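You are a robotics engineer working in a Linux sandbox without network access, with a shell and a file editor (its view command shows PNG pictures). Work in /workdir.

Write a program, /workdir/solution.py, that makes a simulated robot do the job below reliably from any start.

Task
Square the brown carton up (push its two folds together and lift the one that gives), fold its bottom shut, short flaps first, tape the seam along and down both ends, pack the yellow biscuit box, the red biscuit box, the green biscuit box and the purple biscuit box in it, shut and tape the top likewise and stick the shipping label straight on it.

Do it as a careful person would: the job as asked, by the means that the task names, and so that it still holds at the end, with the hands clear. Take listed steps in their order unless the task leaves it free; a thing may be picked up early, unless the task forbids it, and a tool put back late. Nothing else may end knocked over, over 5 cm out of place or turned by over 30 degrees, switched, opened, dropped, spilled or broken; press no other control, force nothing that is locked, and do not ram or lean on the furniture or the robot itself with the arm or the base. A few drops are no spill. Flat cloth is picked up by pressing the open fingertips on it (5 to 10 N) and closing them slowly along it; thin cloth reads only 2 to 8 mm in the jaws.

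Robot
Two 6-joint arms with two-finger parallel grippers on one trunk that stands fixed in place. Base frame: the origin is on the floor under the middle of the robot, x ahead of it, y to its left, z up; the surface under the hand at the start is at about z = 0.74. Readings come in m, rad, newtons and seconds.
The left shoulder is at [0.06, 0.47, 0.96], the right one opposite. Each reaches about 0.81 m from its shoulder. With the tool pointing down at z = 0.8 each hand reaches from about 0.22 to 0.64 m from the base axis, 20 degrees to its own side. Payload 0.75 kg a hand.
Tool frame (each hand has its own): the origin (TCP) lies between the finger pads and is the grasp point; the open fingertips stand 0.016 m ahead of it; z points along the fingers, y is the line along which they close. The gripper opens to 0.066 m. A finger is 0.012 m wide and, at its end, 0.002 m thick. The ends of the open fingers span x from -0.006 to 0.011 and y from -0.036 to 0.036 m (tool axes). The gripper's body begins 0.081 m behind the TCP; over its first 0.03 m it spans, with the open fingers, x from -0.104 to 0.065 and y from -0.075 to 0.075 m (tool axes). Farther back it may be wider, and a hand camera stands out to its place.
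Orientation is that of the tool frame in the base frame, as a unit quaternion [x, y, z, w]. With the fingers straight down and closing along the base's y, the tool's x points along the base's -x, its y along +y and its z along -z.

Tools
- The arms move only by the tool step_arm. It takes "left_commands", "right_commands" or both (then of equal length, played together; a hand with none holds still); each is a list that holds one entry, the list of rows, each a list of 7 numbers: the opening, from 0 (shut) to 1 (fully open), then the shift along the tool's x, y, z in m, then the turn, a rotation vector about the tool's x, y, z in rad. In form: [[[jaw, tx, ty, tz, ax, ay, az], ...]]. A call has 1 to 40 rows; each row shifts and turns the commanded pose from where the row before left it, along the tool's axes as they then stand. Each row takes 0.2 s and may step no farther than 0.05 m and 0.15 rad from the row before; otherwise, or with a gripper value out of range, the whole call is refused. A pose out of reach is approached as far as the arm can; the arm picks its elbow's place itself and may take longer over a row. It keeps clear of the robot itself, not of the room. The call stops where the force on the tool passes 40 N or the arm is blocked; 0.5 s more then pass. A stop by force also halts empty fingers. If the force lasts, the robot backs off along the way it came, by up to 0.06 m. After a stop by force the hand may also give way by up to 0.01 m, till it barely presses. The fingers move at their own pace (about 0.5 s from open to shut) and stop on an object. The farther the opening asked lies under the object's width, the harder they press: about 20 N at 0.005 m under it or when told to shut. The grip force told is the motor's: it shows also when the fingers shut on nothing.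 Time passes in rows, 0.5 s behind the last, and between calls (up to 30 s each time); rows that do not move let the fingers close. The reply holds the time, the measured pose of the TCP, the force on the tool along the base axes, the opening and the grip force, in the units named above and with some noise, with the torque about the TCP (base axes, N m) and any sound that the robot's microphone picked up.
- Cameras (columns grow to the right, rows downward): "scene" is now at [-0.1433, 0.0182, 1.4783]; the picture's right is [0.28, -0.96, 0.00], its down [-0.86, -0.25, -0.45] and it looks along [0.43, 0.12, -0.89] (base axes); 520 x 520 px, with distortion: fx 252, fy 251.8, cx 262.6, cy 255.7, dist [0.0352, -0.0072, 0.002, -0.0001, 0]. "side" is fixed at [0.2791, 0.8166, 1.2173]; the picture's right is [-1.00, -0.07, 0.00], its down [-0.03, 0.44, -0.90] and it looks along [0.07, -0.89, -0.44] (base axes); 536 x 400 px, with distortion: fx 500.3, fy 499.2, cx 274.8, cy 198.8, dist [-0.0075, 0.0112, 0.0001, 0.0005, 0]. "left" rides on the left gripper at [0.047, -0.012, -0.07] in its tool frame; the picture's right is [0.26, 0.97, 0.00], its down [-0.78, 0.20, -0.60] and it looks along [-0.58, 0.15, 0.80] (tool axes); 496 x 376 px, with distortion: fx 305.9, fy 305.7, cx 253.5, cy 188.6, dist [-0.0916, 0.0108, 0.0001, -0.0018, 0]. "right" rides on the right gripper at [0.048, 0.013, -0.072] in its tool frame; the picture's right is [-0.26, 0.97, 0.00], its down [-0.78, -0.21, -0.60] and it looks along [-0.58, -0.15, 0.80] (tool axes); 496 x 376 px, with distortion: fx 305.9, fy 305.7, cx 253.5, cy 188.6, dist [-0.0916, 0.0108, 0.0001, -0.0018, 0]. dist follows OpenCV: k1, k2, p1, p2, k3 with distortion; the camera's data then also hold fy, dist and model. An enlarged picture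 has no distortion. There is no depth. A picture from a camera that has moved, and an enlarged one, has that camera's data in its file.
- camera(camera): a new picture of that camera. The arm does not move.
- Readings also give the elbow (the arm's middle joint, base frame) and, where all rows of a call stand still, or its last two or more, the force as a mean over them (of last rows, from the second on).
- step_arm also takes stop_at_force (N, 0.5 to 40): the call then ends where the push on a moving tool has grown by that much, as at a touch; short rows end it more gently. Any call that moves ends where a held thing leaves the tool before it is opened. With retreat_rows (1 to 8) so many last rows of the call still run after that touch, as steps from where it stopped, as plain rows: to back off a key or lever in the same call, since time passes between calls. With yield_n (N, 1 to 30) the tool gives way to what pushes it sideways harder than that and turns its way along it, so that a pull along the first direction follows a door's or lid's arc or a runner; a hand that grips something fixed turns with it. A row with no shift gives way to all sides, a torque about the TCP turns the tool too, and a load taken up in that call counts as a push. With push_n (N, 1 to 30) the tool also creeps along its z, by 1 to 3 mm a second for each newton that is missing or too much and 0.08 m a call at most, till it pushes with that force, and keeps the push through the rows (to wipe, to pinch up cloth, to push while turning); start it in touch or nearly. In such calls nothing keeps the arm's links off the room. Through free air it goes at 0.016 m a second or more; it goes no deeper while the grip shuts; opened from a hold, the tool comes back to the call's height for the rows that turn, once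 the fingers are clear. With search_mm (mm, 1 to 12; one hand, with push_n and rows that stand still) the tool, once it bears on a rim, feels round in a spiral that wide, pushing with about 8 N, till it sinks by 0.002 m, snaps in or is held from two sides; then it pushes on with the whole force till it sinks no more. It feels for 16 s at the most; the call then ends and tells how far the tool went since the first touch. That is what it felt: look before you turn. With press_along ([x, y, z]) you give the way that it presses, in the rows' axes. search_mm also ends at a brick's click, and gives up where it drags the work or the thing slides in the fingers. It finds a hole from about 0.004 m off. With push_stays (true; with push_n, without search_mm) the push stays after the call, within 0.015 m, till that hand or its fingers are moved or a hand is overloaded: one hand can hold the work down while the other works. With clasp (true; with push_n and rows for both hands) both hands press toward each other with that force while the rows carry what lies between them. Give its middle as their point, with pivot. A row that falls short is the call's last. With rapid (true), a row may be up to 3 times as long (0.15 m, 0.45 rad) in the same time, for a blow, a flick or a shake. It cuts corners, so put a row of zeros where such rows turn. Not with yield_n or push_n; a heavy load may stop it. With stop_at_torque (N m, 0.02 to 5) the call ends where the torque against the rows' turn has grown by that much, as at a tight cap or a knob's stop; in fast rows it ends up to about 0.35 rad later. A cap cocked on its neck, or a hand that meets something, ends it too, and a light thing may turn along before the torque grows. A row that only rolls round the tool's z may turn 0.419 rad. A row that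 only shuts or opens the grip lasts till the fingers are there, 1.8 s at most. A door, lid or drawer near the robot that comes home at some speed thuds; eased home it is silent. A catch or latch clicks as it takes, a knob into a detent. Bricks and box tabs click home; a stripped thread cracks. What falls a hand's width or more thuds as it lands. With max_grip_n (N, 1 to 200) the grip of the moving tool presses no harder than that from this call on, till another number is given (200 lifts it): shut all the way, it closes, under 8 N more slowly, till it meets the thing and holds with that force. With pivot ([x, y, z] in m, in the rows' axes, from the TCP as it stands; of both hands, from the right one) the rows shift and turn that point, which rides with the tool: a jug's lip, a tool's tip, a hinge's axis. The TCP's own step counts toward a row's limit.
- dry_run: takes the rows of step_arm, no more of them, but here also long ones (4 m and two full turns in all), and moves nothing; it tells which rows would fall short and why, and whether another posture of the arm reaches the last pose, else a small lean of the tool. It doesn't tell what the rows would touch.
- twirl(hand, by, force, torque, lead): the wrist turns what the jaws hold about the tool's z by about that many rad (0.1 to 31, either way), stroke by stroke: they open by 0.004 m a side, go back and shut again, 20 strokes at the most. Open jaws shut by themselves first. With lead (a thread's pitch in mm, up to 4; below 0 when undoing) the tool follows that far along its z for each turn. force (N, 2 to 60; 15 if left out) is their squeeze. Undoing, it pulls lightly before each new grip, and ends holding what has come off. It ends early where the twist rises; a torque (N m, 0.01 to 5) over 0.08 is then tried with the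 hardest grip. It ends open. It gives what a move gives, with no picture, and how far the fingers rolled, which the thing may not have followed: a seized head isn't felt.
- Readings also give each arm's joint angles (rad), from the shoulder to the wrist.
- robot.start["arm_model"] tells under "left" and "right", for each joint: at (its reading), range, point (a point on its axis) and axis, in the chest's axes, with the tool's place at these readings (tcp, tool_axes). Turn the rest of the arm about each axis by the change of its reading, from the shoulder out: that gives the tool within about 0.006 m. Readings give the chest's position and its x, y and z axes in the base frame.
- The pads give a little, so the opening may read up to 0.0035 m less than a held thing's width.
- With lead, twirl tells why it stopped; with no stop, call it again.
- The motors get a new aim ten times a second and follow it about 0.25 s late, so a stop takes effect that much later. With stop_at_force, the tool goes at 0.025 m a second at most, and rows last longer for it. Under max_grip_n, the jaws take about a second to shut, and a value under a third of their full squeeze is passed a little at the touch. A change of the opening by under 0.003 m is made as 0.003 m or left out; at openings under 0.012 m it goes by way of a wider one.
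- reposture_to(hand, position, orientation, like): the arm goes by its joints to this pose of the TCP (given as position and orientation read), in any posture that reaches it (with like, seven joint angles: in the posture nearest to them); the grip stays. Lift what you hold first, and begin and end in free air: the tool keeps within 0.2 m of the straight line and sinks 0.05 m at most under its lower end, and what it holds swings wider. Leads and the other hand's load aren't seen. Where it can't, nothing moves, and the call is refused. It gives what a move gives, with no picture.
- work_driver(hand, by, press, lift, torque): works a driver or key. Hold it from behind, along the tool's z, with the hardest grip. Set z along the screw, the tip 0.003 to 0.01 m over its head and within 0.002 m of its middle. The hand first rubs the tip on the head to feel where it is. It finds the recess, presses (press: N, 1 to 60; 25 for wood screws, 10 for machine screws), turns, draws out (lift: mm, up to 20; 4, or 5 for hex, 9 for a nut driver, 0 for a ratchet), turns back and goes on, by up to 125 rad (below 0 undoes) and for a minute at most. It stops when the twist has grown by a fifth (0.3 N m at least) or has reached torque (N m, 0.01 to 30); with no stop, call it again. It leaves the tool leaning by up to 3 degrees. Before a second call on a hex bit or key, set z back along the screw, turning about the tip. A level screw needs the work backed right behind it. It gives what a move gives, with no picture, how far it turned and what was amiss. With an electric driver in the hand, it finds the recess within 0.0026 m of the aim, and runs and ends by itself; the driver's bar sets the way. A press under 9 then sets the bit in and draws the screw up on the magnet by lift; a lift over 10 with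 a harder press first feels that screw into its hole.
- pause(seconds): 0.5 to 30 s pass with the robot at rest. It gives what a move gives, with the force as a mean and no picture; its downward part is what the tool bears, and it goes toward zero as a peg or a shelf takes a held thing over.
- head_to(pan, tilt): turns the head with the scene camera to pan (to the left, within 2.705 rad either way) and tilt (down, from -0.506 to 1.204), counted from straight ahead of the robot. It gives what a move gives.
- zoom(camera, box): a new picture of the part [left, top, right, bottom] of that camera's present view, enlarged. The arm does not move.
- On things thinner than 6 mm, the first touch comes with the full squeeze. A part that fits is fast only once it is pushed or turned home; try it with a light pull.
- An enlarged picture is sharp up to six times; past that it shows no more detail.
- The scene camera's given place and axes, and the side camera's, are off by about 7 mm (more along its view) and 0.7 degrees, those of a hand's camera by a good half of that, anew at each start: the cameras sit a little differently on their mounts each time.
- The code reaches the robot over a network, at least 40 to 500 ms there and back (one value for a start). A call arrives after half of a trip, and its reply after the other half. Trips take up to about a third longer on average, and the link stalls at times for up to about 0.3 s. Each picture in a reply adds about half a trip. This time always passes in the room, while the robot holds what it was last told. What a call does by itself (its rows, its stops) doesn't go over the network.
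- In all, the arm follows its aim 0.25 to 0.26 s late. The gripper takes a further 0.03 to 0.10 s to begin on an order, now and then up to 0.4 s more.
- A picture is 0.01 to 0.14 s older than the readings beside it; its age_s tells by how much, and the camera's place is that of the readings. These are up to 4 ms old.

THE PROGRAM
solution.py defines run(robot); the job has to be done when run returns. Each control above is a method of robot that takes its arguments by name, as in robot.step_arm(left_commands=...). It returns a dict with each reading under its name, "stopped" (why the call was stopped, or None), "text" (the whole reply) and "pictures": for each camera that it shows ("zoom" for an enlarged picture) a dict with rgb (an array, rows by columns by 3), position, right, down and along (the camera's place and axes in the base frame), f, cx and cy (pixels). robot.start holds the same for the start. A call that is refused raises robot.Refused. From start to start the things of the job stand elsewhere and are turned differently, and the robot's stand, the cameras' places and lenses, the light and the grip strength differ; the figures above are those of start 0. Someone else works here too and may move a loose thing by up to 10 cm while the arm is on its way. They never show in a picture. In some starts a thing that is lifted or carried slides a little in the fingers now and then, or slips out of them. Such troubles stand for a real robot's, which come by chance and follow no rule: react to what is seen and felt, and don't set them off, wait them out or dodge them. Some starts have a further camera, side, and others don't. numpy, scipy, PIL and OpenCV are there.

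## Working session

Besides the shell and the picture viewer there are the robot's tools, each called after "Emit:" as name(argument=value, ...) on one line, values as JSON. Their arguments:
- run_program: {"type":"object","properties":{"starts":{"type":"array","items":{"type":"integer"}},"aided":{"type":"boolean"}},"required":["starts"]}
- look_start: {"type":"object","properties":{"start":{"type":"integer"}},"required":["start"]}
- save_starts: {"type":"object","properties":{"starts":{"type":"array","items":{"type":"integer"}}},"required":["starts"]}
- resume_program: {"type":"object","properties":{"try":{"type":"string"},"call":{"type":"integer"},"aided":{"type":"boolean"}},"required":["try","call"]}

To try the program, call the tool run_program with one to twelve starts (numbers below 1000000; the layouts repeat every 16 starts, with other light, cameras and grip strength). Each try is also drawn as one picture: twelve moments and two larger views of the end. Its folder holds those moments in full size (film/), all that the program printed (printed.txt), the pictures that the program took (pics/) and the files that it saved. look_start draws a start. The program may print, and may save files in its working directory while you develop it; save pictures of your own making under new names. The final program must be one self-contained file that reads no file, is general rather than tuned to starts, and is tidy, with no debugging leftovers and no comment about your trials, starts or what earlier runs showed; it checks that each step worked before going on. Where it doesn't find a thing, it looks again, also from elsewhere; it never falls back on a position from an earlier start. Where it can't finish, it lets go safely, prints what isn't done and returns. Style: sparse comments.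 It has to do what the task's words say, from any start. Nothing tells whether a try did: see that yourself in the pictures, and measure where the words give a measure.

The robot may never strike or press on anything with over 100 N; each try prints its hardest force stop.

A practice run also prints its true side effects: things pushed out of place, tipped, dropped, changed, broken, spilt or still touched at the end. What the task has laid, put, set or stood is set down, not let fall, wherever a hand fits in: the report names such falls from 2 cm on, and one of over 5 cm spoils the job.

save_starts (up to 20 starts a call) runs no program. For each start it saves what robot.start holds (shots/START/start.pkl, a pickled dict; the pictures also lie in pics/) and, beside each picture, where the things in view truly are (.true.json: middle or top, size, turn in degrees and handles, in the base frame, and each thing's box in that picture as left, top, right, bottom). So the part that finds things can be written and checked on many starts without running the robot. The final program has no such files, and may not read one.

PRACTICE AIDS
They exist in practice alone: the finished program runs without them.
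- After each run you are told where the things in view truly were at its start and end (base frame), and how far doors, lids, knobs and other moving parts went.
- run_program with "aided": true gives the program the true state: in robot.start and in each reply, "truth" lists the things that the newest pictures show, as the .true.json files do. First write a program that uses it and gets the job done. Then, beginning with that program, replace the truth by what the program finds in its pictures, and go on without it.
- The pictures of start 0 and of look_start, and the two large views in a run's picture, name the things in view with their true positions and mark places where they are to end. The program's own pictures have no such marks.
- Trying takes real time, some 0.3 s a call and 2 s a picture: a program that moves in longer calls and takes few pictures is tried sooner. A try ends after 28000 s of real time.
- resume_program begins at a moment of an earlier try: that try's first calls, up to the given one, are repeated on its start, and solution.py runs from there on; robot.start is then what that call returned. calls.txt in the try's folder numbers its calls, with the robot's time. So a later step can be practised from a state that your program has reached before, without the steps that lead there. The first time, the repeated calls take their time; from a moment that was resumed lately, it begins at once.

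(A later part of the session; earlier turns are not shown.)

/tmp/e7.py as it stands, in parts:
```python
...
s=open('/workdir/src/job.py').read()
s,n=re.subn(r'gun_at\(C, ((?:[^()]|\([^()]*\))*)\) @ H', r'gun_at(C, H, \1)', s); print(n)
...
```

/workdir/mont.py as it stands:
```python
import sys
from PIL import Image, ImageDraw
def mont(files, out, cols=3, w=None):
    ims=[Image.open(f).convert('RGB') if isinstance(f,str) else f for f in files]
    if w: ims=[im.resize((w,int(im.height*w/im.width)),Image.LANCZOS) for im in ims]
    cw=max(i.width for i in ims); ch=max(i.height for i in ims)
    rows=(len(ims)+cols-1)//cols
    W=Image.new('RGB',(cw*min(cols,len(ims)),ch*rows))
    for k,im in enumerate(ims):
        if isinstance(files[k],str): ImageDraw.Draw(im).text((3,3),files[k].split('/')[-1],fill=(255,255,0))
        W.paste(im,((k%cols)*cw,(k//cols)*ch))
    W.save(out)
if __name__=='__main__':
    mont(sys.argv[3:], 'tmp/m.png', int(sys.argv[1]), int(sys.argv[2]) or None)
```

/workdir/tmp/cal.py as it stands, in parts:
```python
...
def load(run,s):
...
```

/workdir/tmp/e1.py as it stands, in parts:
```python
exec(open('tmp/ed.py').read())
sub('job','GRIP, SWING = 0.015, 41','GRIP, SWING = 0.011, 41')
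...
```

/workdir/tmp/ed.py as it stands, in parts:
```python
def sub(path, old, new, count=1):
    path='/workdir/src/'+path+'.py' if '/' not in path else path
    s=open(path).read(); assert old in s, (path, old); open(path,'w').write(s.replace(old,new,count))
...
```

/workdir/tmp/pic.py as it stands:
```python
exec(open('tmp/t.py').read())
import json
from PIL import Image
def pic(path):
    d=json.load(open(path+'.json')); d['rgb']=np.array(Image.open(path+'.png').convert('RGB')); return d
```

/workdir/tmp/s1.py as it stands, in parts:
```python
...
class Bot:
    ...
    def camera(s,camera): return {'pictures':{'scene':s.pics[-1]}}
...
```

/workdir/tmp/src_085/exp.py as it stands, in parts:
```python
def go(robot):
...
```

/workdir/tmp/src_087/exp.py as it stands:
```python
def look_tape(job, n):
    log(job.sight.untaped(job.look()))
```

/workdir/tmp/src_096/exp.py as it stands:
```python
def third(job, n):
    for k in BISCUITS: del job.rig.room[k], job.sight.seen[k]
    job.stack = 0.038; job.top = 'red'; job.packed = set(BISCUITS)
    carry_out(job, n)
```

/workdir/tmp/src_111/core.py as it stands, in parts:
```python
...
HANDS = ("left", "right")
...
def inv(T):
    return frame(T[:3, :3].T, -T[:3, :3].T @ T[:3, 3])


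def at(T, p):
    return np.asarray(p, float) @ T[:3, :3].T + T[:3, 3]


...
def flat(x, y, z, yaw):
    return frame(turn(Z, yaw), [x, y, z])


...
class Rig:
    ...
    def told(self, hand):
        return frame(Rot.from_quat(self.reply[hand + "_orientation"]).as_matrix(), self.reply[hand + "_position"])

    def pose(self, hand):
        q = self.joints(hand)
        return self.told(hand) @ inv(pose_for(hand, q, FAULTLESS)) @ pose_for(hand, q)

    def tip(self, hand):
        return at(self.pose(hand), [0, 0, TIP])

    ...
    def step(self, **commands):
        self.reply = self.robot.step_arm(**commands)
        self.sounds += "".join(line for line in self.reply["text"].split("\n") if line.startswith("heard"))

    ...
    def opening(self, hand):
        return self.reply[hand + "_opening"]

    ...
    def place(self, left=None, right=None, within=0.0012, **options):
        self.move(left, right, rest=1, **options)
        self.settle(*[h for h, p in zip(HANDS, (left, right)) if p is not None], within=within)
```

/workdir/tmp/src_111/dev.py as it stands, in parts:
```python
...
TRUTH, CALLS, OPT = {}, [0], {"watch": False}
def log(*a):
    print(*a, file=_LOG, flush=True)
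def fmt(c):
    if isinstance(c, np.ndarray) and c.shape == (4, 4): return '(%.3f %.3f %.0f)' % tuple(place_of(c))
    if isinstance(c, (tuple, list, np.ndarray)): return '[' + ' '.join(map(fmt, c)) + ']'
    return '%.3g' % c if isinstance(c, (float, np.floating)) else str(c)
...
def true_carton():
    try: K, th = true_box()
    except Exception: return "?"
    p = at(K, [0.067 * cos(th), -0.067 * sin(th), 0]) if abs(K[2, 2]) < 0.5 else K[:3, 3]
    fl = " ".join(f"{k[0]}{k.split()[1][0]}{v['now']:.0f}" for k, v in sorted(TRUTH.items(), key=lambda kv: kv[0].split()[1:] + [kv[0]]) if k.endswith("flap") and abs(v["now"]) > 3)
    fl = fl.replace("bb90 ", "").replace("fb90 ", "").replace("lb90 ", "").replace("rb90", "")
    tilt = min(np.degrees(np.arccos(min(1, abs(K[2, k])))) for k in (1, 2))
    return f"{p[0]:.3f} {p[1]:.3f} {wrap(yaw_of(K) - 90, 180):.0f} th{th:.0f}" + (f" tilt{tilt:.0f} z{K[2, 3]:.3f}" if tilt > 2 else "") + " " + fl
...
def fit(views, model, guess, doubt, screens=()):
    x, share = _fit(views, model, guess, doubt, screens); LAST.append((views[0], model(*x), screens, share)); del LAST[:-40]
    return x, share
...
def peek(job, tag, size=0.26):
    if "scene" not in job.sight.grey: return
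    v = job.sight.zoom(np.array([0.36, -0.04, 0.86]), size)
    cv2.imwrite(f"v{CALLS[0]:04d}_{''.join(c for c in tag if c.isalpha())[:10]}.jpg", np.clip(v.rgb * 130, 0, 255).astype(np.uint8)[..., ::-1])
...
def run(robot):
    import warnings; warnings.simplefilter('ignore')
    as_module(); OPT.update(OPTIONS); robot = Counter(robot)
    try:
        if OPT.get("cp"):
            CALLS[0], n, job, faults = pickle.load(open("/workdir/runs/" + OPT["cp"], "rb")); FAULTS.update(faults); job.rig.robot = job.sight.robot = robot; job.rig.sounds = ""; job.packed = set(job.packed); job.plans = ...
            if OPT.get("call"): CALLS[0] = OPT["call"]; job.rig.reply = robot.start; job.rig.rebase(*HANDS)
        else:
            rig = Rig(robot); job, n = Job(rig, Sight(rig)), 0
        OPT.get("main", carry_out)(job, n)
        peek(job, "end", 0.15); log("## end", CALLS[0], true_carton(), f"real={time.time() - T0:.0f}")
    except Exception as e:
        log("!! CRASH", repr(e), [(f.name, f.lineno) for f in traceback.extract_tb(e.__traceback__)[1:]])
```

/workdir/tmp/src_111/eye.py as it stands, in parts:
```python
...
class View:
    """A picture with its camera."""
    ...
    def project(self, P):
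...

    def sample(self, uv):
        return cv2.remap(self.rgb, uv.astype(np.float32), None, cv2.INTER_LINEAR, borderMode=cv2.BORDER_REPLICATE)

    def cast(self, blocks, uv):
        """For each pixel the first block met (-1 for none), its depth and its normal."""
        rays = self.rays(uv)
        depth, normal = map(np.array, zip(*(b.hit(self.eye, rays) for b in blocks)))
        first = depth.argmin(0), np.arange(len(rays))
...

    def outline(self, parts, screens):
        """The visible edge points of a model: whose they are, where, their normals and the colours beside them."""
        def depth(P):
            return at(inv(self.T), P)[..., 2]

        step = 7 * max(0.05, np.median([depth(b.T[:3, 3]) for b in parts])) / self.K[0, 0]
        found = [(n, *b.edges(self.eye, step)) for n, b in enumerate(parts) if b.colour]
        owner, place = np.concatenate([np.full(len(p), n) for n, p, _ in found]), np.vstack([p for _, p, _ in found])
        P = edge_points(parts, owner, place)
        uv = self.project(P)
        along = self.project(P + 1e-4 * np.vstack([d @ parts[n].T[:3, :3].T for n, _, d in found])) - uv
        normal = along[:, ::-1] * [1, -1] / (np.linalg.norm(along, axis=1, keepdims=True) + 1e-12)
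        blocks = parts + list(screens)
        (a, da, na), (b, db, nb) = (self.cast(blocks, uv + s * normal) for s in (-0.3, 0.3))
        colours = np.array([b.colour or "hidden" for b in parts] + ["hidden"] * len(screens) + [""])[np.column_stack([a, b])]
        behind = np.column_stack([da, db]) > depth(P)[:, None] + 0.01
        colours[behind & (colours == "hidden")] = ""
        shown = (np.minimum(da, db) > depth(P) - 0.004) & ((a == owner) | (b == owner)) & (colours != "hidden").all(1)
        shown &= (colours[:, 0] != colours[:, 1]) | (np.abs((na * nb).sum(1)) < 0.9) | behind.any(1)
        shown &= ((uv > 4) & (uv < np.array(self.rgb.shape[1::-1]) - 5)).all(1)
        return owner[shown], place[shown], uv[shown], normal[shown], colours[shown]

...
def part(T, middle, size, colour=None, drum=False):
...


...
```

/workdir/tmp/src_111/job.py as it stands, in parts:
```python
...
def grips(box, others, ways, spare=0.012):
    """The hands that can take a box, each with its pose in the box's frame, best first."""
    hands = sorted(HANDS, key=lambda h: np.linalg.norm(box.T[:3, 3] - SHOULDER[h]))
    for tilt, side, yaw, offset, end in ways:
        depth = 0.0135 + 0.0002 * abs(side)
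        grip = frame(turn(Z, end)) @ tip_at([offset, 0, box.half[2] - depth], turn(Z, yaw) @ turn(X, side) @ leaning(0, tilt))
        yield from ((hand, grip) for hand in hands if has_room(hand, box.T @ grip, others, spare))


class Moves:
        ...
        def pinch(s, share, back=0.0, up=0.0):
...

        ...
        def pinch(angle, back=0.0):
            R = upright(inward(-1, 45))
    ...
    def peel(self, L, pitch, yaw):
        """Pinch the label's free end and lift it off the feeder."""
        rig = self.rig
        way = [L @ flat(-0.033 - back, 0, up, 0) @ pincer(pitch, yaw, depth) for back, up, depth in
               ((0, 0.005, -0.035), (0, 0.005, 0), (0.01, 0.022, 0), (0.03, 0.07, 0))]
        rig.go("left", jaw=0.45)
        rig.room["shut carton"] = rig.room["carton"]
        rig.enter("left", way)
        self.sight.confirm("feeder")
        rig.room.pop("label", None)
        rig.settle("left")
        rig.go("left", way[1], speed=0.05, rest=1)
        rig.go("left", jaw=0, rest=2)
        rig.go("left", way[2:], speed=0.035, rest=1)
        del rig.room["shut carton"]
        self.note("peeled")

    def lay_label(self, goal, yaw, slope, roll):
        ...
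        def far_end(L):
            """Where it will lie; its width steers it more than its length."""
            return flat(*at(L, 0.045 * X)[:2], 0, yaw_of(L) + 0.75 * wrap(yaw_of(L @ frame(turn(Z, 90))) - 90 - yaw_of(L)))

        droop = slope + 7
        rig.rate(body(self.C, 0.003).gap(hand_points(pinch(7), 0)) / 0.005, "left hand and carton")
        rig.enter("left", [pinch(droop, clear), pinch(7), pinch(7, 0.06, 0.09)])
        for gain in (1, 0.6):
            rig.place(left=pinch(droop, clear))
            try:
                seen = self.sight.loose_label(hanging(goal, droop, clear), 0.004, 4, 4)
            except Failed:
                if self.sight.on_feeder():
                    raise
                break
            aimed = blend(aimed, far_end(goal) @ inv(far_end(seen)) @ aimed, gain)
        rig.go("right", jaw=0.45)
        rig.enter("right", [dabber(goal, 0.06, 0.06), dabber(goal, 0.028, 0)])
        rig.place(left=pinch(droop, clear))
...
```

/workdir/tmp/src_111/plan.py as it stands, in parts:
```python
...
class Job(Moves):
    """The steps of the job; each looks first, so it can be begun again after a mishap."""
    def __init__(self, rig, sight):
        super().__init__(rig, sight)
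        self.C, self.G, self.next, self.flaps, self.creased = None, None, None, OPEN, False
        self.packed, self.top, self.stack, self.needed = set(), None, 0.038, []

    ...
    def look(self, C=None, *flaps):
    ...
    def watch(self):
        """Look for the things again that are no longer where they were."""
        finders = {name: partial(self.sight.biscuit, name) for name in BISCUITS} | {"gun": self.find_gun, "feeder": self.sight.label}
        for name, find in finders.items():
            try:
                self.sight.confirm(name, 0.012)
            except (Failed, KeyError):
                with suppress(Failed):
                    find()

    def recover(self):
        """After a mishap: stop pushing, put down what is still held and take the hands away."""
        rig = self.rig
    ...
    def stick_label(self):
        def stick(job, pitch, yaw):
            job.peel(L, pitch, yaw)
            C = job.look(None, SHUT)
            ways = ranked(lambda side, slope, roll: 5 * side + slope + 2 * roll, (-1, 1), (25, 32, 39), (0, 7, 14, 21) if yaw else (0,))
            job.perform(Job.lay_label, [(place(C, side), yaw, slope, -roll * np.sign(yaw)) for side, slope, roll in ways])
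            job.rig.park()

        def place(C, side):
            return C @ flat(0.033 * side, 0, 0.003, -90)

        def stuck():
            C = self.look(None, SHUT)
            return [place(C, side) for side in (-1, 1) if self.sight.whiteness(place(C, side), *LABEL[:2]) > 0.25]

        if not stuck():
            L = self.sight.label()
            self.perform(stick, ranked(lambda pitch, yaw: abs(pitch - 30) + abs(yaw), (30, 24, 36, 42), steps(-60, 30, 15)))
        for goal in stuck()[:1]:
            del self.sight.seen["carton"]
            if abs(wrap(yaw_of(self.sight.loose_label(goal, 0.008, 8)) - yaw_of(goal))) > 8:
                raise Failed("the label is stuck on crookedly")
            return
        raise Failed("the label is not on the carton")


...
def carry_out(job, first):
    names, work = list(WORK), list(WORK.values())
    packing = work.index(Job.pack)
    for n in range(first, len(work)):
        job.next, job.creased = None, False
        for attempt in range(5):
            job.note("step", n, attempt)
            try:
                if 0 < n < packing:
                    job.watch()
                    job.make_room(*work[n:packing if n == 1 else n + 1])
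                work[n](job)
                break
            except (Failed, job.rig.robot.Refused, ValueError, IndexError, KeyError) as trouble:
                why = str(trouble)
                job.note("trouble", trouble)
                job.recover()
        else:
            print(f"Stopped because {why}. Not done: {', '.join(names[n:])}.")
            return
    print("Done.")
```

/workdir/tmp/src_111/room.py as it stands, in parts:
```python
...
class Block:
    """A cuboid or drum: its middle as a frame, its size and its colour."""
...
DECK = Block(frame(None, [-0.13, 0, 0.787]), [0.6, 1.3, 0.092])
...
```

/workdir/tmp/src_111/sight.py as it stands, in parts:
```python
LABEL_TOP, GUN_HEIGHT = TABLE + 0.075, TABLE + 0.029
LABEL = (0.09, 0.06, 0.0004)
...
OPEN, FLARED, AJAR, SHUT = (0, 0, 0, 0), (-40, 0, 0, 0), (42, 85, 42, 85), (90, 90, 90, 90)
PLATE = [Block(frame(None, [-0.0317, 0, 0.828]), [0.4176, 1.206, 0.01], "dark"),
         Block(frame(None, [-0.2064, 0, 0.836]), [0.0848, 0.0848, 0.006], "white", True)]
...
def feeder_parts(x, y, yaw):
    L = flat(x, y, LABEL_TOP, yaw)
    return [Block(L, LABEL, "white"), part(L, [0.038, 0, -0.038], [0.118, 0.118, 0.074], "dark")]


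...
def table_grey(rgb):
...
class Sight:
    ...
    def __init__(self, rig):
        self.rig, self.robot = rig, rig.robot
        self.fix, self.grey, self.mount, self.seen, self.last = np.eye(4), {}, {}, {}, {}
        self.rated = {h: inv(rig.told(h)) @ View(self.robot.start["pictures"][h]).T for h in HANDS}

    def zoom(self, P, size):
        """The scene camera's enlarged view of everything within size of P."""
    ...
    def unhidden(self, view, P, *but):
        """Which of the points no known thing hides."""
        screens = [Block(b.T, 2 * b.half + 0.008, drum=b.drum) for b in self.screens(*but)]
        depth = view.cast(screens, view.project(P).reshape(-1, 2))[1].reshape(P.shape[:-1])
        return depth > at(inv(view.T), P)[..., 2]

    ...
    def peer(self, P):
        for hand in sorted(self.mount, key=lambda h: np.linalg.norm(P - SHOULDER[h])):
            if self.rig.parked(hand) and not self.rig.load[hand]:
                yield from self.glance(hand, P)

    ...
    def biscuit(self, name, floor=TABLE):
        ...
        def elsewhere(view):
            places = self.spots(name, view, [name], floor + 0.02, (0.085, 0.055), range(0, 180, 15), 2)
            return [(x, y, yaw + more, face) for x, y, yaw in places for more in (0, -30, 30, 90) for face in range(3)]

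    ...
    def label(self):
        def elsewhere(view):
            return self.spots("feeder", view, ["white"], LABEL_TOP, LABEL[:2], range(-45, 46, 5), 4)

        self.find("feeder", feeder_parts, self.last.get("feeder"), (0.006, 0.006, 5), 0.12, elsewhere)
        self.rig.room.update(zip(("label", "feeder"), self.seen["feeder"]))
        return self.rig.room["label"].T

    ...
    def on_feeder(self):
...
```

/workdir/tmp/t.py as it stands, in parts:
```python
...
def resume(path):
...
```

View /workdir/tmp/m.png

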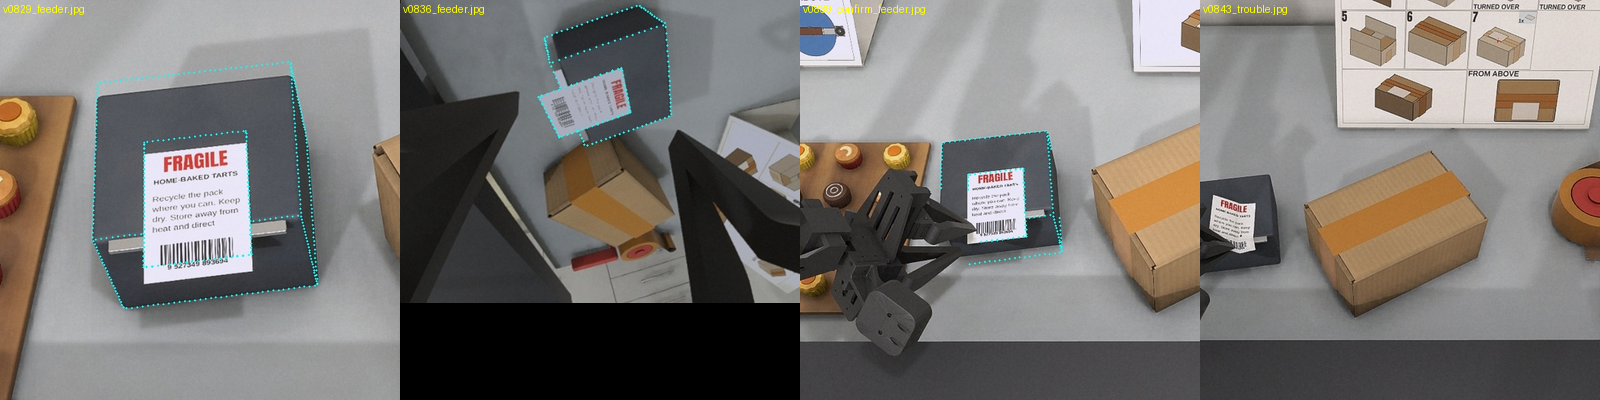

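```bash
cd /workdir; cat src/exp.py; cat >> src/exp.py <<'E'

def pinch_test(job, n):
    rig = job.rig
    def show(tag):
        r = rig.reply
        log(tag, CALLS[0], "tip", rig.tip("left"), "F", r["left_ft_force"], "o", r["left_opening"], r["left_grip_force"], r["stopped"])
        log("   ", TRUTH.get("shipping label"))
        for cam in ("left",):
            cv2.imwrite(f"v{CALLS[0]:04d}_{tag}{cam}.jpg", rig.robot.camera(camera=cam)["pictures"][cam]["rgb"][..., ::-1])
        v = job.sight.zoom(np.array([0.325, 0.19, 0.815]), 0.07)
        cv2.imwrite(f"v{CALLS[0]:04d}_{tag}.jpg", np.clip(v.rgb * 130, 0, 255).astype(np.uint8)[..., ::-1])
    show("a")
    log(rig.pose("left"))
    for jaw in (0.3, 0.15, 0):
        rig.step(left_commands=[[[jaw, 0, 0, 0, 0, 0, 0]] * 3])
        show("j%d" % (100 * jaw))
E
EXP=1 ./B 'watch=True, tries=3, cp="111_start54/cp11.pkl", call=841, main=pinch_test'
```

```text
def where(job, n):
    peek(job, "now", 0.15); log(true_carton(), *[mm(job.rig.tip(h)) for h in HANDS])
    r = job.rig.robot.camera(camera="left"); cv2.imwrite("left.jpg", r["pictures"]["left"]["rgb"][..., ::-1])
def mishap(job, n):
    job.rig.arms["left"].jaw = 0.65
    job.look(None, SHUT)
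    job.recover(); peek(job, "recovered"); log(true_carton())
    carry_out(job, n)
```

Emit:
resume_program(try="111_start54", call=841, aided=true)

```text
start 54: the program ran to its end; ended at 1619 s after 12 calls; force stops 0; side effects: parcel label is still touched; picture: runs/112_start54/film.png
truly, at the start (base frame, m): brown carton middle [0.367, -0.024, 0.742], turned -114.0 degrees; yellow biscuit box middle [0.523, 0.175, 0.756], turned 85.0 degrees; brown carton inside top [0.331, -0.008, 0.811], turned -114.0 degrees; red biscuit box middle [0.538, 0.074, 0.756], turned -81.0 degrees; green biscuit box middle [0.541, -0.069, 0.756], turned -31.0 degrees; purple biscuit box middle [0.534, -0.194, 0.756], turned -35.0 degrees; shipping label middle [0.345, 0.192, 0.815], turned -82.0 degrees; brown carton back wall middle [0.313, -0.147, 0.75], turned to 178.0 degrees (shut 90.0, open 0.0); brown carton back top flap middle [0.386, -0.179, 0.75], turned to 0.0 degrees (shut 90.0, open 0.0); brown carton back bottom flap middle [0.239, -0.115, 0.75], turned to 0.0 degrees (shut 90.0, open 0.0); brown carton left wall middle [0.38, 0.006, 0.748], turned to 2.0 degrees (shut 90.0, open 0.0); brown carton right bottom flap middle [0.23, -0.146, 0.744], turned to -0.0 degrees (shut 90.0, open 0.0); brown carton front top flap middle [0.44, -0.056, 0.742], turned to 0.0 degrees (shut 90.0, open 0.0); brown carton front bottom flap middle [0.294, 0.009, 0.742], turned to 0.0 degrees (shut 90.0, open 0.0); brown carton left top flap middle [0.45, -0.024, 0.748], turned to 0.0 degrees (shut 90.0, open 0.0); brown carton left bottom flap middle [0.31, 0.037, 0.748], turned to 0.0 degrees (shut 90.0, open 0.0)
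truly, at the end (base frame, m): brown carton middle [0.425, 0.002, 0.787], turned -61.0 degrees; yellow biscuit box middle [0.349, 0.036, 0.764], turned 33.0 degrees; brown carton inside top [0.365, -0.031, 0.748], turned -61.0 degrees; red biscuit box middle [0.374, -0.024, 0.793], turned 28.0 degrees; green biscuit box middle [0.41, -0.078, 0.764], turned 23.0 degrees; purple biscuit box middle [0.38, -0.02, 0.76], turned -151.0 degrees; shipping label middle [0.346, 0.187, 0.828], turned -82.0 degrees; label feeder middle [0.382, 0.197, 0.777], turned -82.0 degrees; brown carton left wall middle [0.315, 0.058, 0.787], turned to 90.0 degrees (shut 90.0, open 0.0); brown carton left top flap middle [0.332, 0.028, 0.829], turned to 90.0 degrees (shut 90.0, open 0.0); chocolate tart middle [0.283, 0.337, 0.759], turned -90.0 degrees; brown carton left bottom flap middle [0.332, 0.028, 0.745], turned to 89.7 degrees (shut 90.0, open 0.0); cashew cookie middle [0.399, 0.337, 0.759], turned 51.0 degrees; baked pineapple tart middle [0.283, 0.395, 0.759], turned 4.0 degrees; brown carton front top flap middle [0.395, -0.014, 0.833], turned to 90.1 degrees (shut 90.0, open 0.0); baked pineapple tart middle [0.457, 0.337, 0.759], turned -43.0 degrees
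truly, parts that move: brown carton back wall turns from 90 (shut) to 0 (open) degrees: 178 at the start, 45 to 178 on the way, 90 at the end; brown carton back top flap turns from 90 (shut) to 0 (open) degrees: 0 at the start, -1.5 to 90.4 on the way, 90.3 at the end; brown carton back bottom flap turns from 90 (shut) to 0 (open) degrees: 0 at the start, -0.4 to 90.4 on the way, 90.1 at the end; brown carton left wall turns from 90 (shut) to 0 (open) degrees: 2 at the start, 2 to 135 on the way, 90 at the end; brown carton right bottom flap turns from 90 (shut) to 0 (open) degrees: -0 at the start, -0.2 to 141.6 on the way, 89.7 at the end; brown carton front top flap turns from 90 (shut) to 0 (open) degrees: 0 at the start, -74.4 to 90.4 on the way, 90.1 at the end; brown carton front bottom flap turns from 90 (shut) to 0 (open) degrees: 0 at the start, -1.1 to 90.4 on the way, 90.1 at the end; brown carton left top flap turns from 90 (shut) to 0 (open) degrees: 0 at the start, -0.6 to 134.6 on the way, 90 at the end
```

```bash
cd /workdir; R=runs/112_start54; cut -c1-330 $R/log.txt; ls $R/v*; python3 mont.py 4 400 $R/v*
```

```text
a 841 tip [0.31   0.1878 0.8167] F [-3.3, 4.7, 2.5] o 0.03 0.2 None
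    None
[[ 0.7818  0.4257  0.4556  0.3027]
 [ 0.6235 -0.5231 -0.581   0.1971]
 [-0.009   0.7383 -0.6744  0.8275]
 [ 0.      0.      0.      1.    ]]
j30 844 tip [0.3106 0.1867 0.8161] F [-2.3, 4.0, 2.1] o 0.0199 0.1 None
    {'name': 'shipping label', 'centre': [0.345, 0.192, 0.819], 'size': [0.06, 0.09, 0.0], 'yaw': -82.0, 'tilt': 0, 'foot_top_z': [0.815, 0.823]}
!! 847 step_arm stopped in row 3 (left hand): the held thing left the tool; the commanded pose is now the measured o 
j15 847 tip [0.3102 0.1855 0.8171] F [-2.3, -0.6, -2.0] o 0.0102 0.0 stopped in row 3 (left hand): the held thing left the tool; the commanded pose is now the measured one
    {'name': 'shipping label', 'centre': [0.346, 0.192, 0.822], 'size': [0.06, 0.09, 0.0], 'yaw': -82.0, 'tilt': 0, 'foot_top_z': [0.815, 0.828]}
j0 850 tip [0.3109 0.1824 0.8211] F [-3.1, 0.5, 5.6] o 0.003 6.6 None
    {'name': 'shipping label', 'centre': [0.346, 0.19, 0.824], 'size': [0.06, 0.09, 0.0], 'yaw': -82.0, 'tilt': 10, 'foot_top_z': [0.815, 0.834]}
## end 853 0.364 -0.031 29 th90 lt90 real=804
runs/112_start54/v0841_aleft.jpg
runs/112_start54/v0843_a.jpg
runs/112_start54/v0844_j30left.jpg
runs/112_start54/v0846_j30.jpg
runs/112_start54/v0847_j15left.jpg
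runs/112_start54/v0849_j15.jpg
runs/112_start54/v0850_j0left.jpg
runs/112_start54/v0852_j0.jpg
runs/112_start54/v0853_end.jpg
```

View /workdir/tmp/m.png

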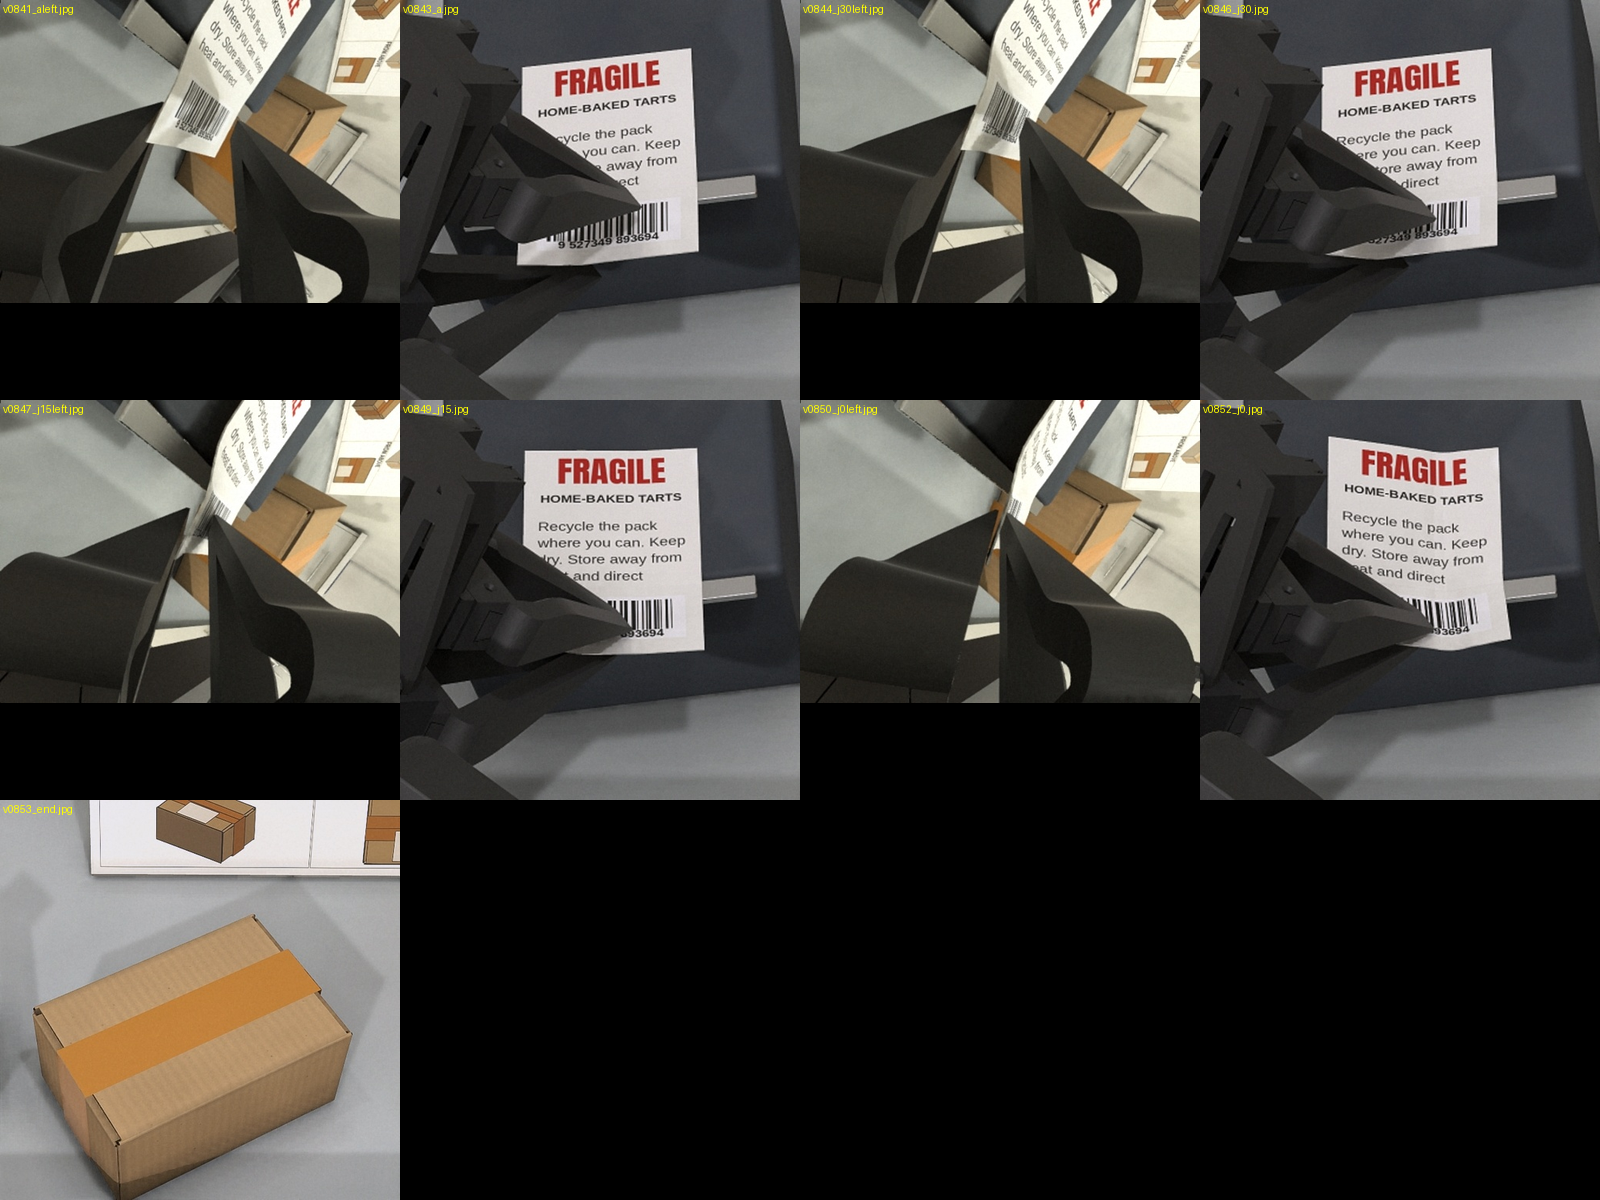

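```bash
cd /workdir; for f in runs/1[01]*/log.txt runs/09[5-9]*/log.txt; do l=$(grep -h "rated stick" $f | tr '\n' ' '); [ -n "$l" ] && echo "${f:5:12} $l $(grep -h 'see label' $f | tail -1 | cut -c1-110)"; done | sed 's/rated stick//g' | cut -c1-150 | tail -40; grep -n "def perform" -B32 -A14 src/job.py
```

```text
111_start48/    0.84 [30 -45]    900 see label [0.00327 0.000651 -2.33 0.0003 -0.000276] 0.96 true [0.399, -0.014, 0.835] -154.0 0
111_start54/    0.64 [42 -60]  
111_start55/    0.99 [30 -30]    1000 see label [0.00244 -0.00076 0.63 9.24e-05 -0.000242] 0.97 true [0.345, -0.045, 0.835] -152.0 0
111_start59/    0.80 [30 -45]    1008 see label [-0.000661 0.000118 -0.734 -0.0001 -1.99e-05] 0.98 true [0.399, -0.015, 0.835] -152.0 0
096_start32/    0.84 [30 -45]    954 see label [0.00689 0.00325 -0.997 0.000122 -7.51e-05] 0.94 true [0.411, -0.011, 0.835] -152.0 0
096_start37/    0.75 [30 -45]    824 see label [0.00385 0.00194 -1.89 2.96e-05 -6.97e-06] 0.98 true [0.329, -0.046, 0.835] -151.0 0
096_start38/    0.64 [42 -60]    883 see label [0.00229 0.000202 -1.55 8.66e-05 -7.36e-05] 0.98 true [0.408, -0.013, 0.835] -152.0 0
096_start43/    0.80 [42 -30]    898 see label [-0.0018 -0.000508 1.08 -3.66e-05 -2.66e-05] 0.98 true [0.34, -0.045, 0.835] -152.0 0
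112-        """How much room a step leaves, less something for each box in its way; no lower than floor."""
113-        trial = self.trial(floor)
114-        try:
115-            step(trial, *choice)
116-        except Failed:
117-            return floor
118-        return trial.rig.rating - 0.1 * len(trial.rig.in_the_way)
119-
120-    def choose(self, step, choices):
121-        """The choice with the best rating, and that rating; early ones are preferred."""
122-        best, merit, handicap = None, self.rig.floor, 0.0
123-        for choice in choices:
124-            handicap += 0.006 * (merit > 0.2)
125-            if merit + handicap >= 0.9:
126-                break
127-            value = self.rating(step, choice, merit + handicap) - handicap
128-            if value > merit + 1e-6:
129-                best, merit = choice, value
130-        self.note(f"rated {step.__name__} {merit:.2f}", best)
131-        if best is None:
132-            raise Failed("the hands have no room for it")
133-        return best, merit
134-
135-    def plan(self, step, choices):
136-        """Choose, but keep to an earlier plan as long as it holds."""
137-        key = step.__qualname__, len(choices)
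138-        choice, promise = self.plans.get(key, (None, 0))
139-        least = max(0.4, promise - 0.15, self.rig.floor)
140-        if not (choice and any(all(map(np.allclose, choice, c)) for c in choices) and self.rating(step, choice, least) > least):
141-            self.plans[key] = self.choose(step, choices)
142-        return self.plans[key][0]
143-
144:    def perform(self, step, choices):
145-        return step(self, *self.choose(step, choices)[0])
146-
147-    def both(self, pose, *steps, **options):
148-        """Play pose(s, *step) with the left hand (s = 1) and the right."""
149-        return self.rig.move(*[[pose(s, *np.atleast_1d(step)) for step in steps] for _, s in SIGNS], **options)
150-
151-    def enter_both(self, pose, *steps):
152-        for hand, s in SIGNS:
153-            self.rig.enter(hand, [pose(s, *np.atleast_1d(step)) for step in steps])
154-
155-    def jaws(self, width, rest=1):
156-        self.rig.move(jaw={h: width for h in HANDS}, rest=rest)
157-
158-    def pinch_both(self):
```

```bash
cd /workdir; N=40 W=150 ./S 111 2>/dev/null | grep -E "start|TROUBLE|!!" | cut -c1-190 | head -70
```

```text
!! TROUBLE 620 the red box has been moved ['pack', 'fetch', 'pick', 'between_fingers']
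!! TROUBLE 18 the red was not found ['prepare', 'survey', 'biscuit', 'find']
!! TROUBLE 41 the red was not found ['prepare', 'survey', 'biscuit', 'find']
!! TROUBLE 64 the red was not found ['prepare', 'survey', 'biscuit', 'find']
!! TROUBLE 87 the red was not found ['prepare', 'survey', 'biscuit', 'find']
!! CRASH SystemError('stop') [('carry_out', 2336), ('job_note', 2452)]
!! TROUBLE 608 the red box has been moved ['pack', 'fetch', 'pick', 'between_fingers']
!! 842 step_arm stopped in row 1 (left hand): the force on the tool passed its limit at 40 N (the readings are from  
!! TROUBLE 842 stopped in row 1 (left hand): the force on the tool passed its limit at 40 N (the readings are from after the  ['stick_label', 'stick',
!! TROUBLE 868 the feeder was not found ['stick_label', 'label', 'find']
!! TROUBLE 894 the feeder was not found ['stick_label', 'label', 'find']
!! TROUBLE 920 the feeder was not found ['stick_label', 'label', 'find']
!! CRASH SystemError('stop') [('carry_out', 2336), ('job_note', 2452)]
!! 132 step_arm stopped in row 6 (left hand): the held thing left the tool; the commanded pose is now the measured o 
!! TROUBLE 132 stopped in row 6 (left hand): the held thing left the tool; the commanded pose is now the measured one ['make_room', '<genexpr>', 'set_
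!! TROUBLE 415 the right end is not taped ['tape', 'tape_here']
!! 454 step_arm stopped in row 9 (right hand): the held thing left the tool; the commanded pose is now the measured  
!! TROUBLE 454 stopped in row 9 (right hand): the held thing left the tool; the commanded pose is now the measured one ['tape', 'tape_here', 'press_an
!! TROUBLE 218 the carton did not open ['square_up', 'open_up', 'square']
!! TROUBLE 677 the red box has been moved ['pack', 'fetch', 'pick', 'between_fingers']
```

```bash
cd /workdir; python3 - <<'E'
exec(open('/workdir/tmp/pic.py').read())
import glob
rows=[]
for st in (48,49,50,51,54,55,56,58,59,61,63):
    R=f'runs/111_start{st}/'
    j=resume(f'111_start{st}/cp1.pkl'); s=j.sight
    x0=s.last['feeder']
    best=None
    for f in sorted(glob.glob(R+'pics/01*_zoom.json')):
        v=View(pic(f[:-5]),s.fix,s.grey['scene']); uv=v.project(np.array([x0[0],x0[1],0.815]))
        if v.K[0,0]>1200 and np.abs(uv-260).max()<90: best=v
    if best is None: print(st,'none'); continue
    v=best
    def model(x,y,yaw,near,far,w,top):
        L=flat(x,y,LABEL_TOP,yaw)
        return [Block(L,LABEL,'white'),part(L,[(near+far)/2,0,-0.0375-top/2],[far-near,w,0.075-top],'dark')]
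    x,sh=fit([v],model,[*x0,-0.012,0.097,0.118,0.001],[0.001,0.001,1,0.004,0.003,0.003,0.0003],[DECK,PLATE[0]])
    x1,sh1=fit([v],feeder_parts,x0,[0.006,0.006,5],[DECK,PLATE[0]])
    print(st,fmt(x0),np.round(x[3:],4),round(sh,2),round(sh1,2))
    if st in (48,54):
        im=np.clip(v.rgb*130,0,255).astype(np.uint8).copy()
        for u,w in v.outline(model(*x),[DECK])[2]: cv2.circle(im,(int(round(u)),int(round(w))),1,(0,255,255),-1)
        rows.append(im)
Image.fromarray(np.hstack(rows)).save('tmp/m.png')
E
```

```text
48 [ 0.362  0.313 -0.864] [-0.011  0.097  0.118  0.001] 0.69 0.61
49 [ 0.399  0.187 -0.754] [-0.011  0.096  0.118  0.001] 0.75 0.65
50 [0.495 0.124 5.166] [-0.021  0.096  0.119  0.001] 0.71 0.67
51 [ 0.432  0.2   -0.02 ] [-0.011  0.096  0.118  0.001] 0.75 0.65
54 [0.344 0.192 7.95 ] [-0.01   0.097  0.119  0.001] 0.73 0.58
55 [ 0.49   0.141 23.061] [-0.01   0.097  0.119  0.001] 0.7 0.58
56 [ 0.477  0.17  11.272] [-0.01   0.096  0.119  0.001] 0.73 0.64
58 [ 0.47   0.246 -2.104] [-0.011  0.097  0.118  0.001] 0.71 0.62
59 [0.482 0.101 6.963] [-0.021  0.096  0.119  0.001] 0.74 0.68
61 [  0.523   0.157 -35.511] [-0.011  0.097  0.118  0.001] 0.69 0.61
63 [ 0.493  0.319 -1.52 ] [-0.011  0.097  0.118  0.001] 0.68 0.58
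```

View /workdir/tmp/m.png

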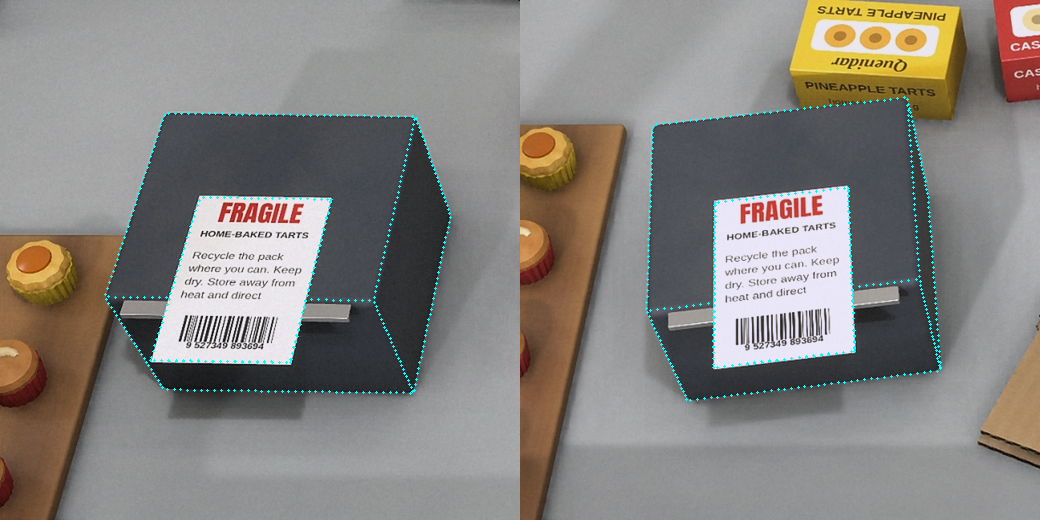

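```bash
cd /workdir; cat tmp/ed.py; python3 - <<'E'
exec(open('tmp/ed.py').read())
sub('sight','''    return [Block(L, LABEL, "white"), part(L, [0.038, 0, -0.038], [0.118, 0.118, 0.074], "dark")]''',
'''    return [Block(L, LABEL, "white"), part(L, [0.043, 0, -0.038], [0.108, 0.118, 0.074], "dark"), part(L, [-0.016, 0, -0.002], [0.01, 0.1, 0.002])]''')
sub('sight','''        self.rig.room.update(zip(("label", "feeder"), self.seen["feeder"]))
        return self.rig.room["label"].T''','''        label = self.seen["feeder"][0]
        self.rig.room.update(label=label, feeder=part(label.T, [0.038, 0, -0.038], [0.118, 0.118, 0.074]))
        return label.T''')
sub('sight','''        """Which of the points no known thing hides."""
        screens = [Block(b.T, 2 * b.half + 0.008, drum=b.drum) for b in self.screens(*but)]
        depth = view.cast(screens, view.project(P).reshape(-1, 2))[1].reshape(P.shape[:-1])
        return depth > at(inv(view.T), P)[..., 2]''','''        """Which of the points are in the picture, with no known thing before them."""
        screens, uv = [Block(b.T, 2 * b.half + 0.008, drum=b.drum) for b in self.screens(*but)], view.project(P)
        depth = view.cast(screens, uv.reshape(-1, 2))[1].reshape(P.shape[:-1])
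        return view.holds(uv) & (depth > at(inv(view.T), P)[..., 2])''')
sub('eye','''    def sample(self, uv):''','''    def holds(self, uv):
        return ((uv > 4) & (uv < np.array(self.rgb.shape[1::-1]) - 5)).all(-1)

    def sample(self, uv):''')
sub('eye','''        shown &= ((uv > 4) & (uv < np.array(self.rgb.shape[1::-1]) - 5)).all(1)
''','''        shown &= self.holds(uv)
''')
sub('sight','range(0, 180, 15), 2)','range(0, 180, 15))')
sub('sight','''        self.fix, self.grey, self.mount, self.seen, self.last = np.eye(4), {}, {}, {}, {}
        self.rated = {h: inv(rig.told(h)) @ View(self.robot.start["pictures"][h]).T for h in HANDS}
''','''        self.fix, self.seen, self.last = np.eye(4), {}, {}
        self.rated = {h: inv(rig.told(h)) @ View(self.robot.start["pictures"][h]).T for h in HANDS}
        self.mount, self.grey = dict(self.rated), {h: table_grey(self.robot.start["pictures"][h]["rgb"]) for h in HANDS}
''')
sub('sight','sorted(self.mount, key','sorted(HANDS, key')
sub('plan','''        self.packed, self.top, self.stack, self.needed = set(), None, 0.038, []''','''        self.packed, self.top, self.stack, self.needed, self.label_yaw = set(), None, 0.038, [], None''')
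sub('plan','''            with suppress(Failed):
                if not rig.load[hand]:
''','''            with suppress(Failed):
                if hand == "left" and self.label_yaw is not None:
                    rig.go(hand, jaw=0, rest=3)
                elif not rig.load[hand]:
''')
sub('job','''        rig.go("left", way[1], speed=0.05, rest=1)
        rig.go("left", jaw=0, rest=2)
''','''        rig.go("left", way[1], speed=0.05, rest=1)
        self.label_yaw = yaw
        rig.go("left", jaw=0, rest=2)
''')
sub('job','''        rig.place(left=pinch(droop, clear))
        rig.go("left", [pinch(rise)''','''        rig.place(left=pinch(droop, clear))
        self.label_yaw = None
        rig.go("left", [pinch(rise)''')
sub('plan','''        def stick(job, pitch, yaw):
            job.peel(L, pitch, yaw)
            C = job.look(None, SHUT)
''','''        def stick(job, pitch, yaw):
            job.peel(L, pitch, yaw)
            lay(job, yaw)

        def lay(job, yaw):
            C = job.look(None, SHUT)
''')
sub('plan','''        if not stuck():
            L = self''','''        if self.label_yaw is not None and not self.sight.on_feeder():
            lay(self, self.label_yaw)
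        elif not stuck():
            L = self''')
sub('plan','''    packing = work.index(Job.pack)
''','''    packing, mishaps = work.index(Job.pack), (Failed, job.rig.robot.Refused, ValueError, IndexError, KeyError)
''')
sub('plan','''            except (Failed, job.rig.robot.Refused, ValueError, IndexError, KeyError) as trouble:''','''            except mishaps as trouble:''')
sub('plan','''                job.recover()
        else:''','''                with suppress(*mishaps):
                    job.recover()
        else:''')
sub('dev','job.creased = False;','job.creased = False; job.label_yaw = None;')
E
cat >> src/exp.py <<'E'

def label_mishap(job, n):
    job.label_yaw = -60
    job.rig.arms["left"].jaw = 0; job.rig.arms["right"].jaw = job.rig.opening("right") / 0.066
    job.sight.last["feeder"] = np.array([0.345, 0.192, 8.2]); job.rig.room.pop("label", None)
    job.recover(); peek(job, "recovered"); log(true_carton(), job.rig.opening("left"))
    carry_out(job, n)
E
grep -n "on_plane" src/*.py; EXP=1 ./B 'watch=True, tries=3, cp="111_start54/cp11.pkl", call=842, main=label_mishap'
```

```text
def sub(path, old, new, count=1):
    path='/workdir/src/'+path+'.py' if '/' not in path else path
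    s=open(path).read(); assert old in s, (path, old); open(path,'w').write(s.replace(old,new,count))
def between(path, a, b, new):
    path='/workdir/src/'+path+'.py' if '/' not in path else path
    s=open(path).read(); i=s.index(a); j=s.index(b,i+1) if b else len(s); open(path,'w').write(s[:i]+new+s[j:])
src/eye.py:47:    def on_plane(self, uv, z):
```

Emit:
resume_program(try="111_start54", call=842, aided=true)

```text
start 54: the program ran to its end; ended at 1696 s after 54 calls; force stops 1, the hardest at 40 N; side effects: none; picture: runs/113_start54/film.png
truly, at the start (base frame, m): brown carton middle [0.367, -0.024, 0.742], turned -114.0 degrees; yellow biscuit box middle [0.523, 0.175, 0.756], turned 85.0 degrees; brown carton inside top [0.331, -0.008, 0.811], turned -114.0 degrees; red biscuit box middle [0.538, 0.074, 0.756], turned -81.0 degrees; green biscuit box middle [0.541, -0.069, 0.756], turned -31.0 degrees; purple biscuit box middle [0.534, -0.194, 0.756], turned -35.0 degrees; shipping label middle [0.345, 0.192, 0.815], turned -82.0 degrees; brown carton back wall middle [0.313, -0.147, 0.75], turned to 178.0 degrees (shut 90.0, open 0.0); brown carton back top flap middle [0.386, -0.179, 0.75], turned to 0.0 degrees (shut 90.0, open 0.0); brown carton back bottom flap middle [0.239, -0.115, 0.75], turned to 0.0 degrees (shut 90.0, open 0.0); brown carton left wall middle [0.38, 0.006, 0.748], turned to 2.0 degrees (shut 90.0, open 0.0); brown carton right bottom flap middle [0.23, -0.146, 0.744], turned to -0.0 degrees (shut 90.0, open 0.0); brown carton front top flap middle [0.44, -0.056, 0.742], turned to 0.0 degrees (shut 90.0, open 0.0); brown carton front bottom flap middle [0.294, 0.009, 0.742], turned to 0.0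 degrees (shut 90.0, open 0.0); brown carton left top flap middle [0.45, -0.024, 0.748], turned to 0.0 degrees (shut 90.0, open 0.0); brown carton left bottom flap middle [0.31, 0.037, 0.748], turned to 0.0 degrees (shut 90.0, open 0.0)
truly, at the end (base frame, m): brown carton middle [0.425, 0.002, 0.787], turned -61.0 degrees; shipping label middle [0.395, -0.014, 0.835], turned -153.0 degrees; cashew cookie middle [0.283, 0.453, 0.759], turned -90.0 degrees; tiffin handle middle [0.32, 0.595, 0.769], turned -90.0 degrees; baked pineapple tart middle [0.341, 0.453, 0.759], turned 51.0 degrees; black thumb nut middle [0.25, 0.563, 0.749], turned -90.0 degrees; baked pineapple tart middle [0.283, 0.395, 0.759], turned 4.0 degrees; chocolate tart middle [0.341, 0.395, 0.759], turned -43.0 degrees; chocolate tart middle [0.399, 0.453, 0.759], turned 4.0 degrees; chocolate tart middle [0.283, 0.337, 0.759], turned -90.0 degrees; chocolate tart middle [0.399, 0.395, 0.759], turned 51.0 degrees; tart board middle [0.37, 0.395, 0.744], turned -90.0 degrees; cashew cookie middle [0.341, 0.337, 0.759], turned 4.0 degrees; baked pineapple tart middle [0.457, 0.453, 0.759], turned -90.0 degrees; cashew cookie middle [0.399, 0.337, 0.759], turned 51.0 degrees; tiffin carrier base middle [0.44, 0.6, 0.803], turned -90.0 degrees
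truly, parts that move: brown carton back wall turns from 90 (shut) to 0 (open) degrees: 178 at the start, 90 to 178 on the way, 90 at the end; brown carton back top flap turns from 90 (shut) to 0 (open) degrees: 0 at the start, 0 to 90.3 on the way, 90.1 at the end; brown carton back bottom flap turns from 90 (shut) to 0 (open) degrees: 0 at the start, 0 to 90.1 on the way, 90 at the end; brown carton left wall turns from 90 (shut) to 0 (open) degrees: 2 at the start, 2 to 90 on the way, 90 at the end; brown carton right bottom flap turns from 90 (shut) to 0 (open) degrees: -0 at the start, -0 to -0 on the way, -0 at the end; brown carton front top flap turns from 90 (shut) to 0 (open) degrees: 0 at the start, 0 to 90.2 on the way, 90.2 at the end; brown carton front bottom flap turns from 90 (shut) to 0 (open) degrees: 0 at the start, 0 to 0 on the way, 0 at the end; brown carton left top flap turns from 90 (shut) to 0 (open) degrees: 0 at the start, 0 to 90 on the way, 89.8 at the end
Done.
```

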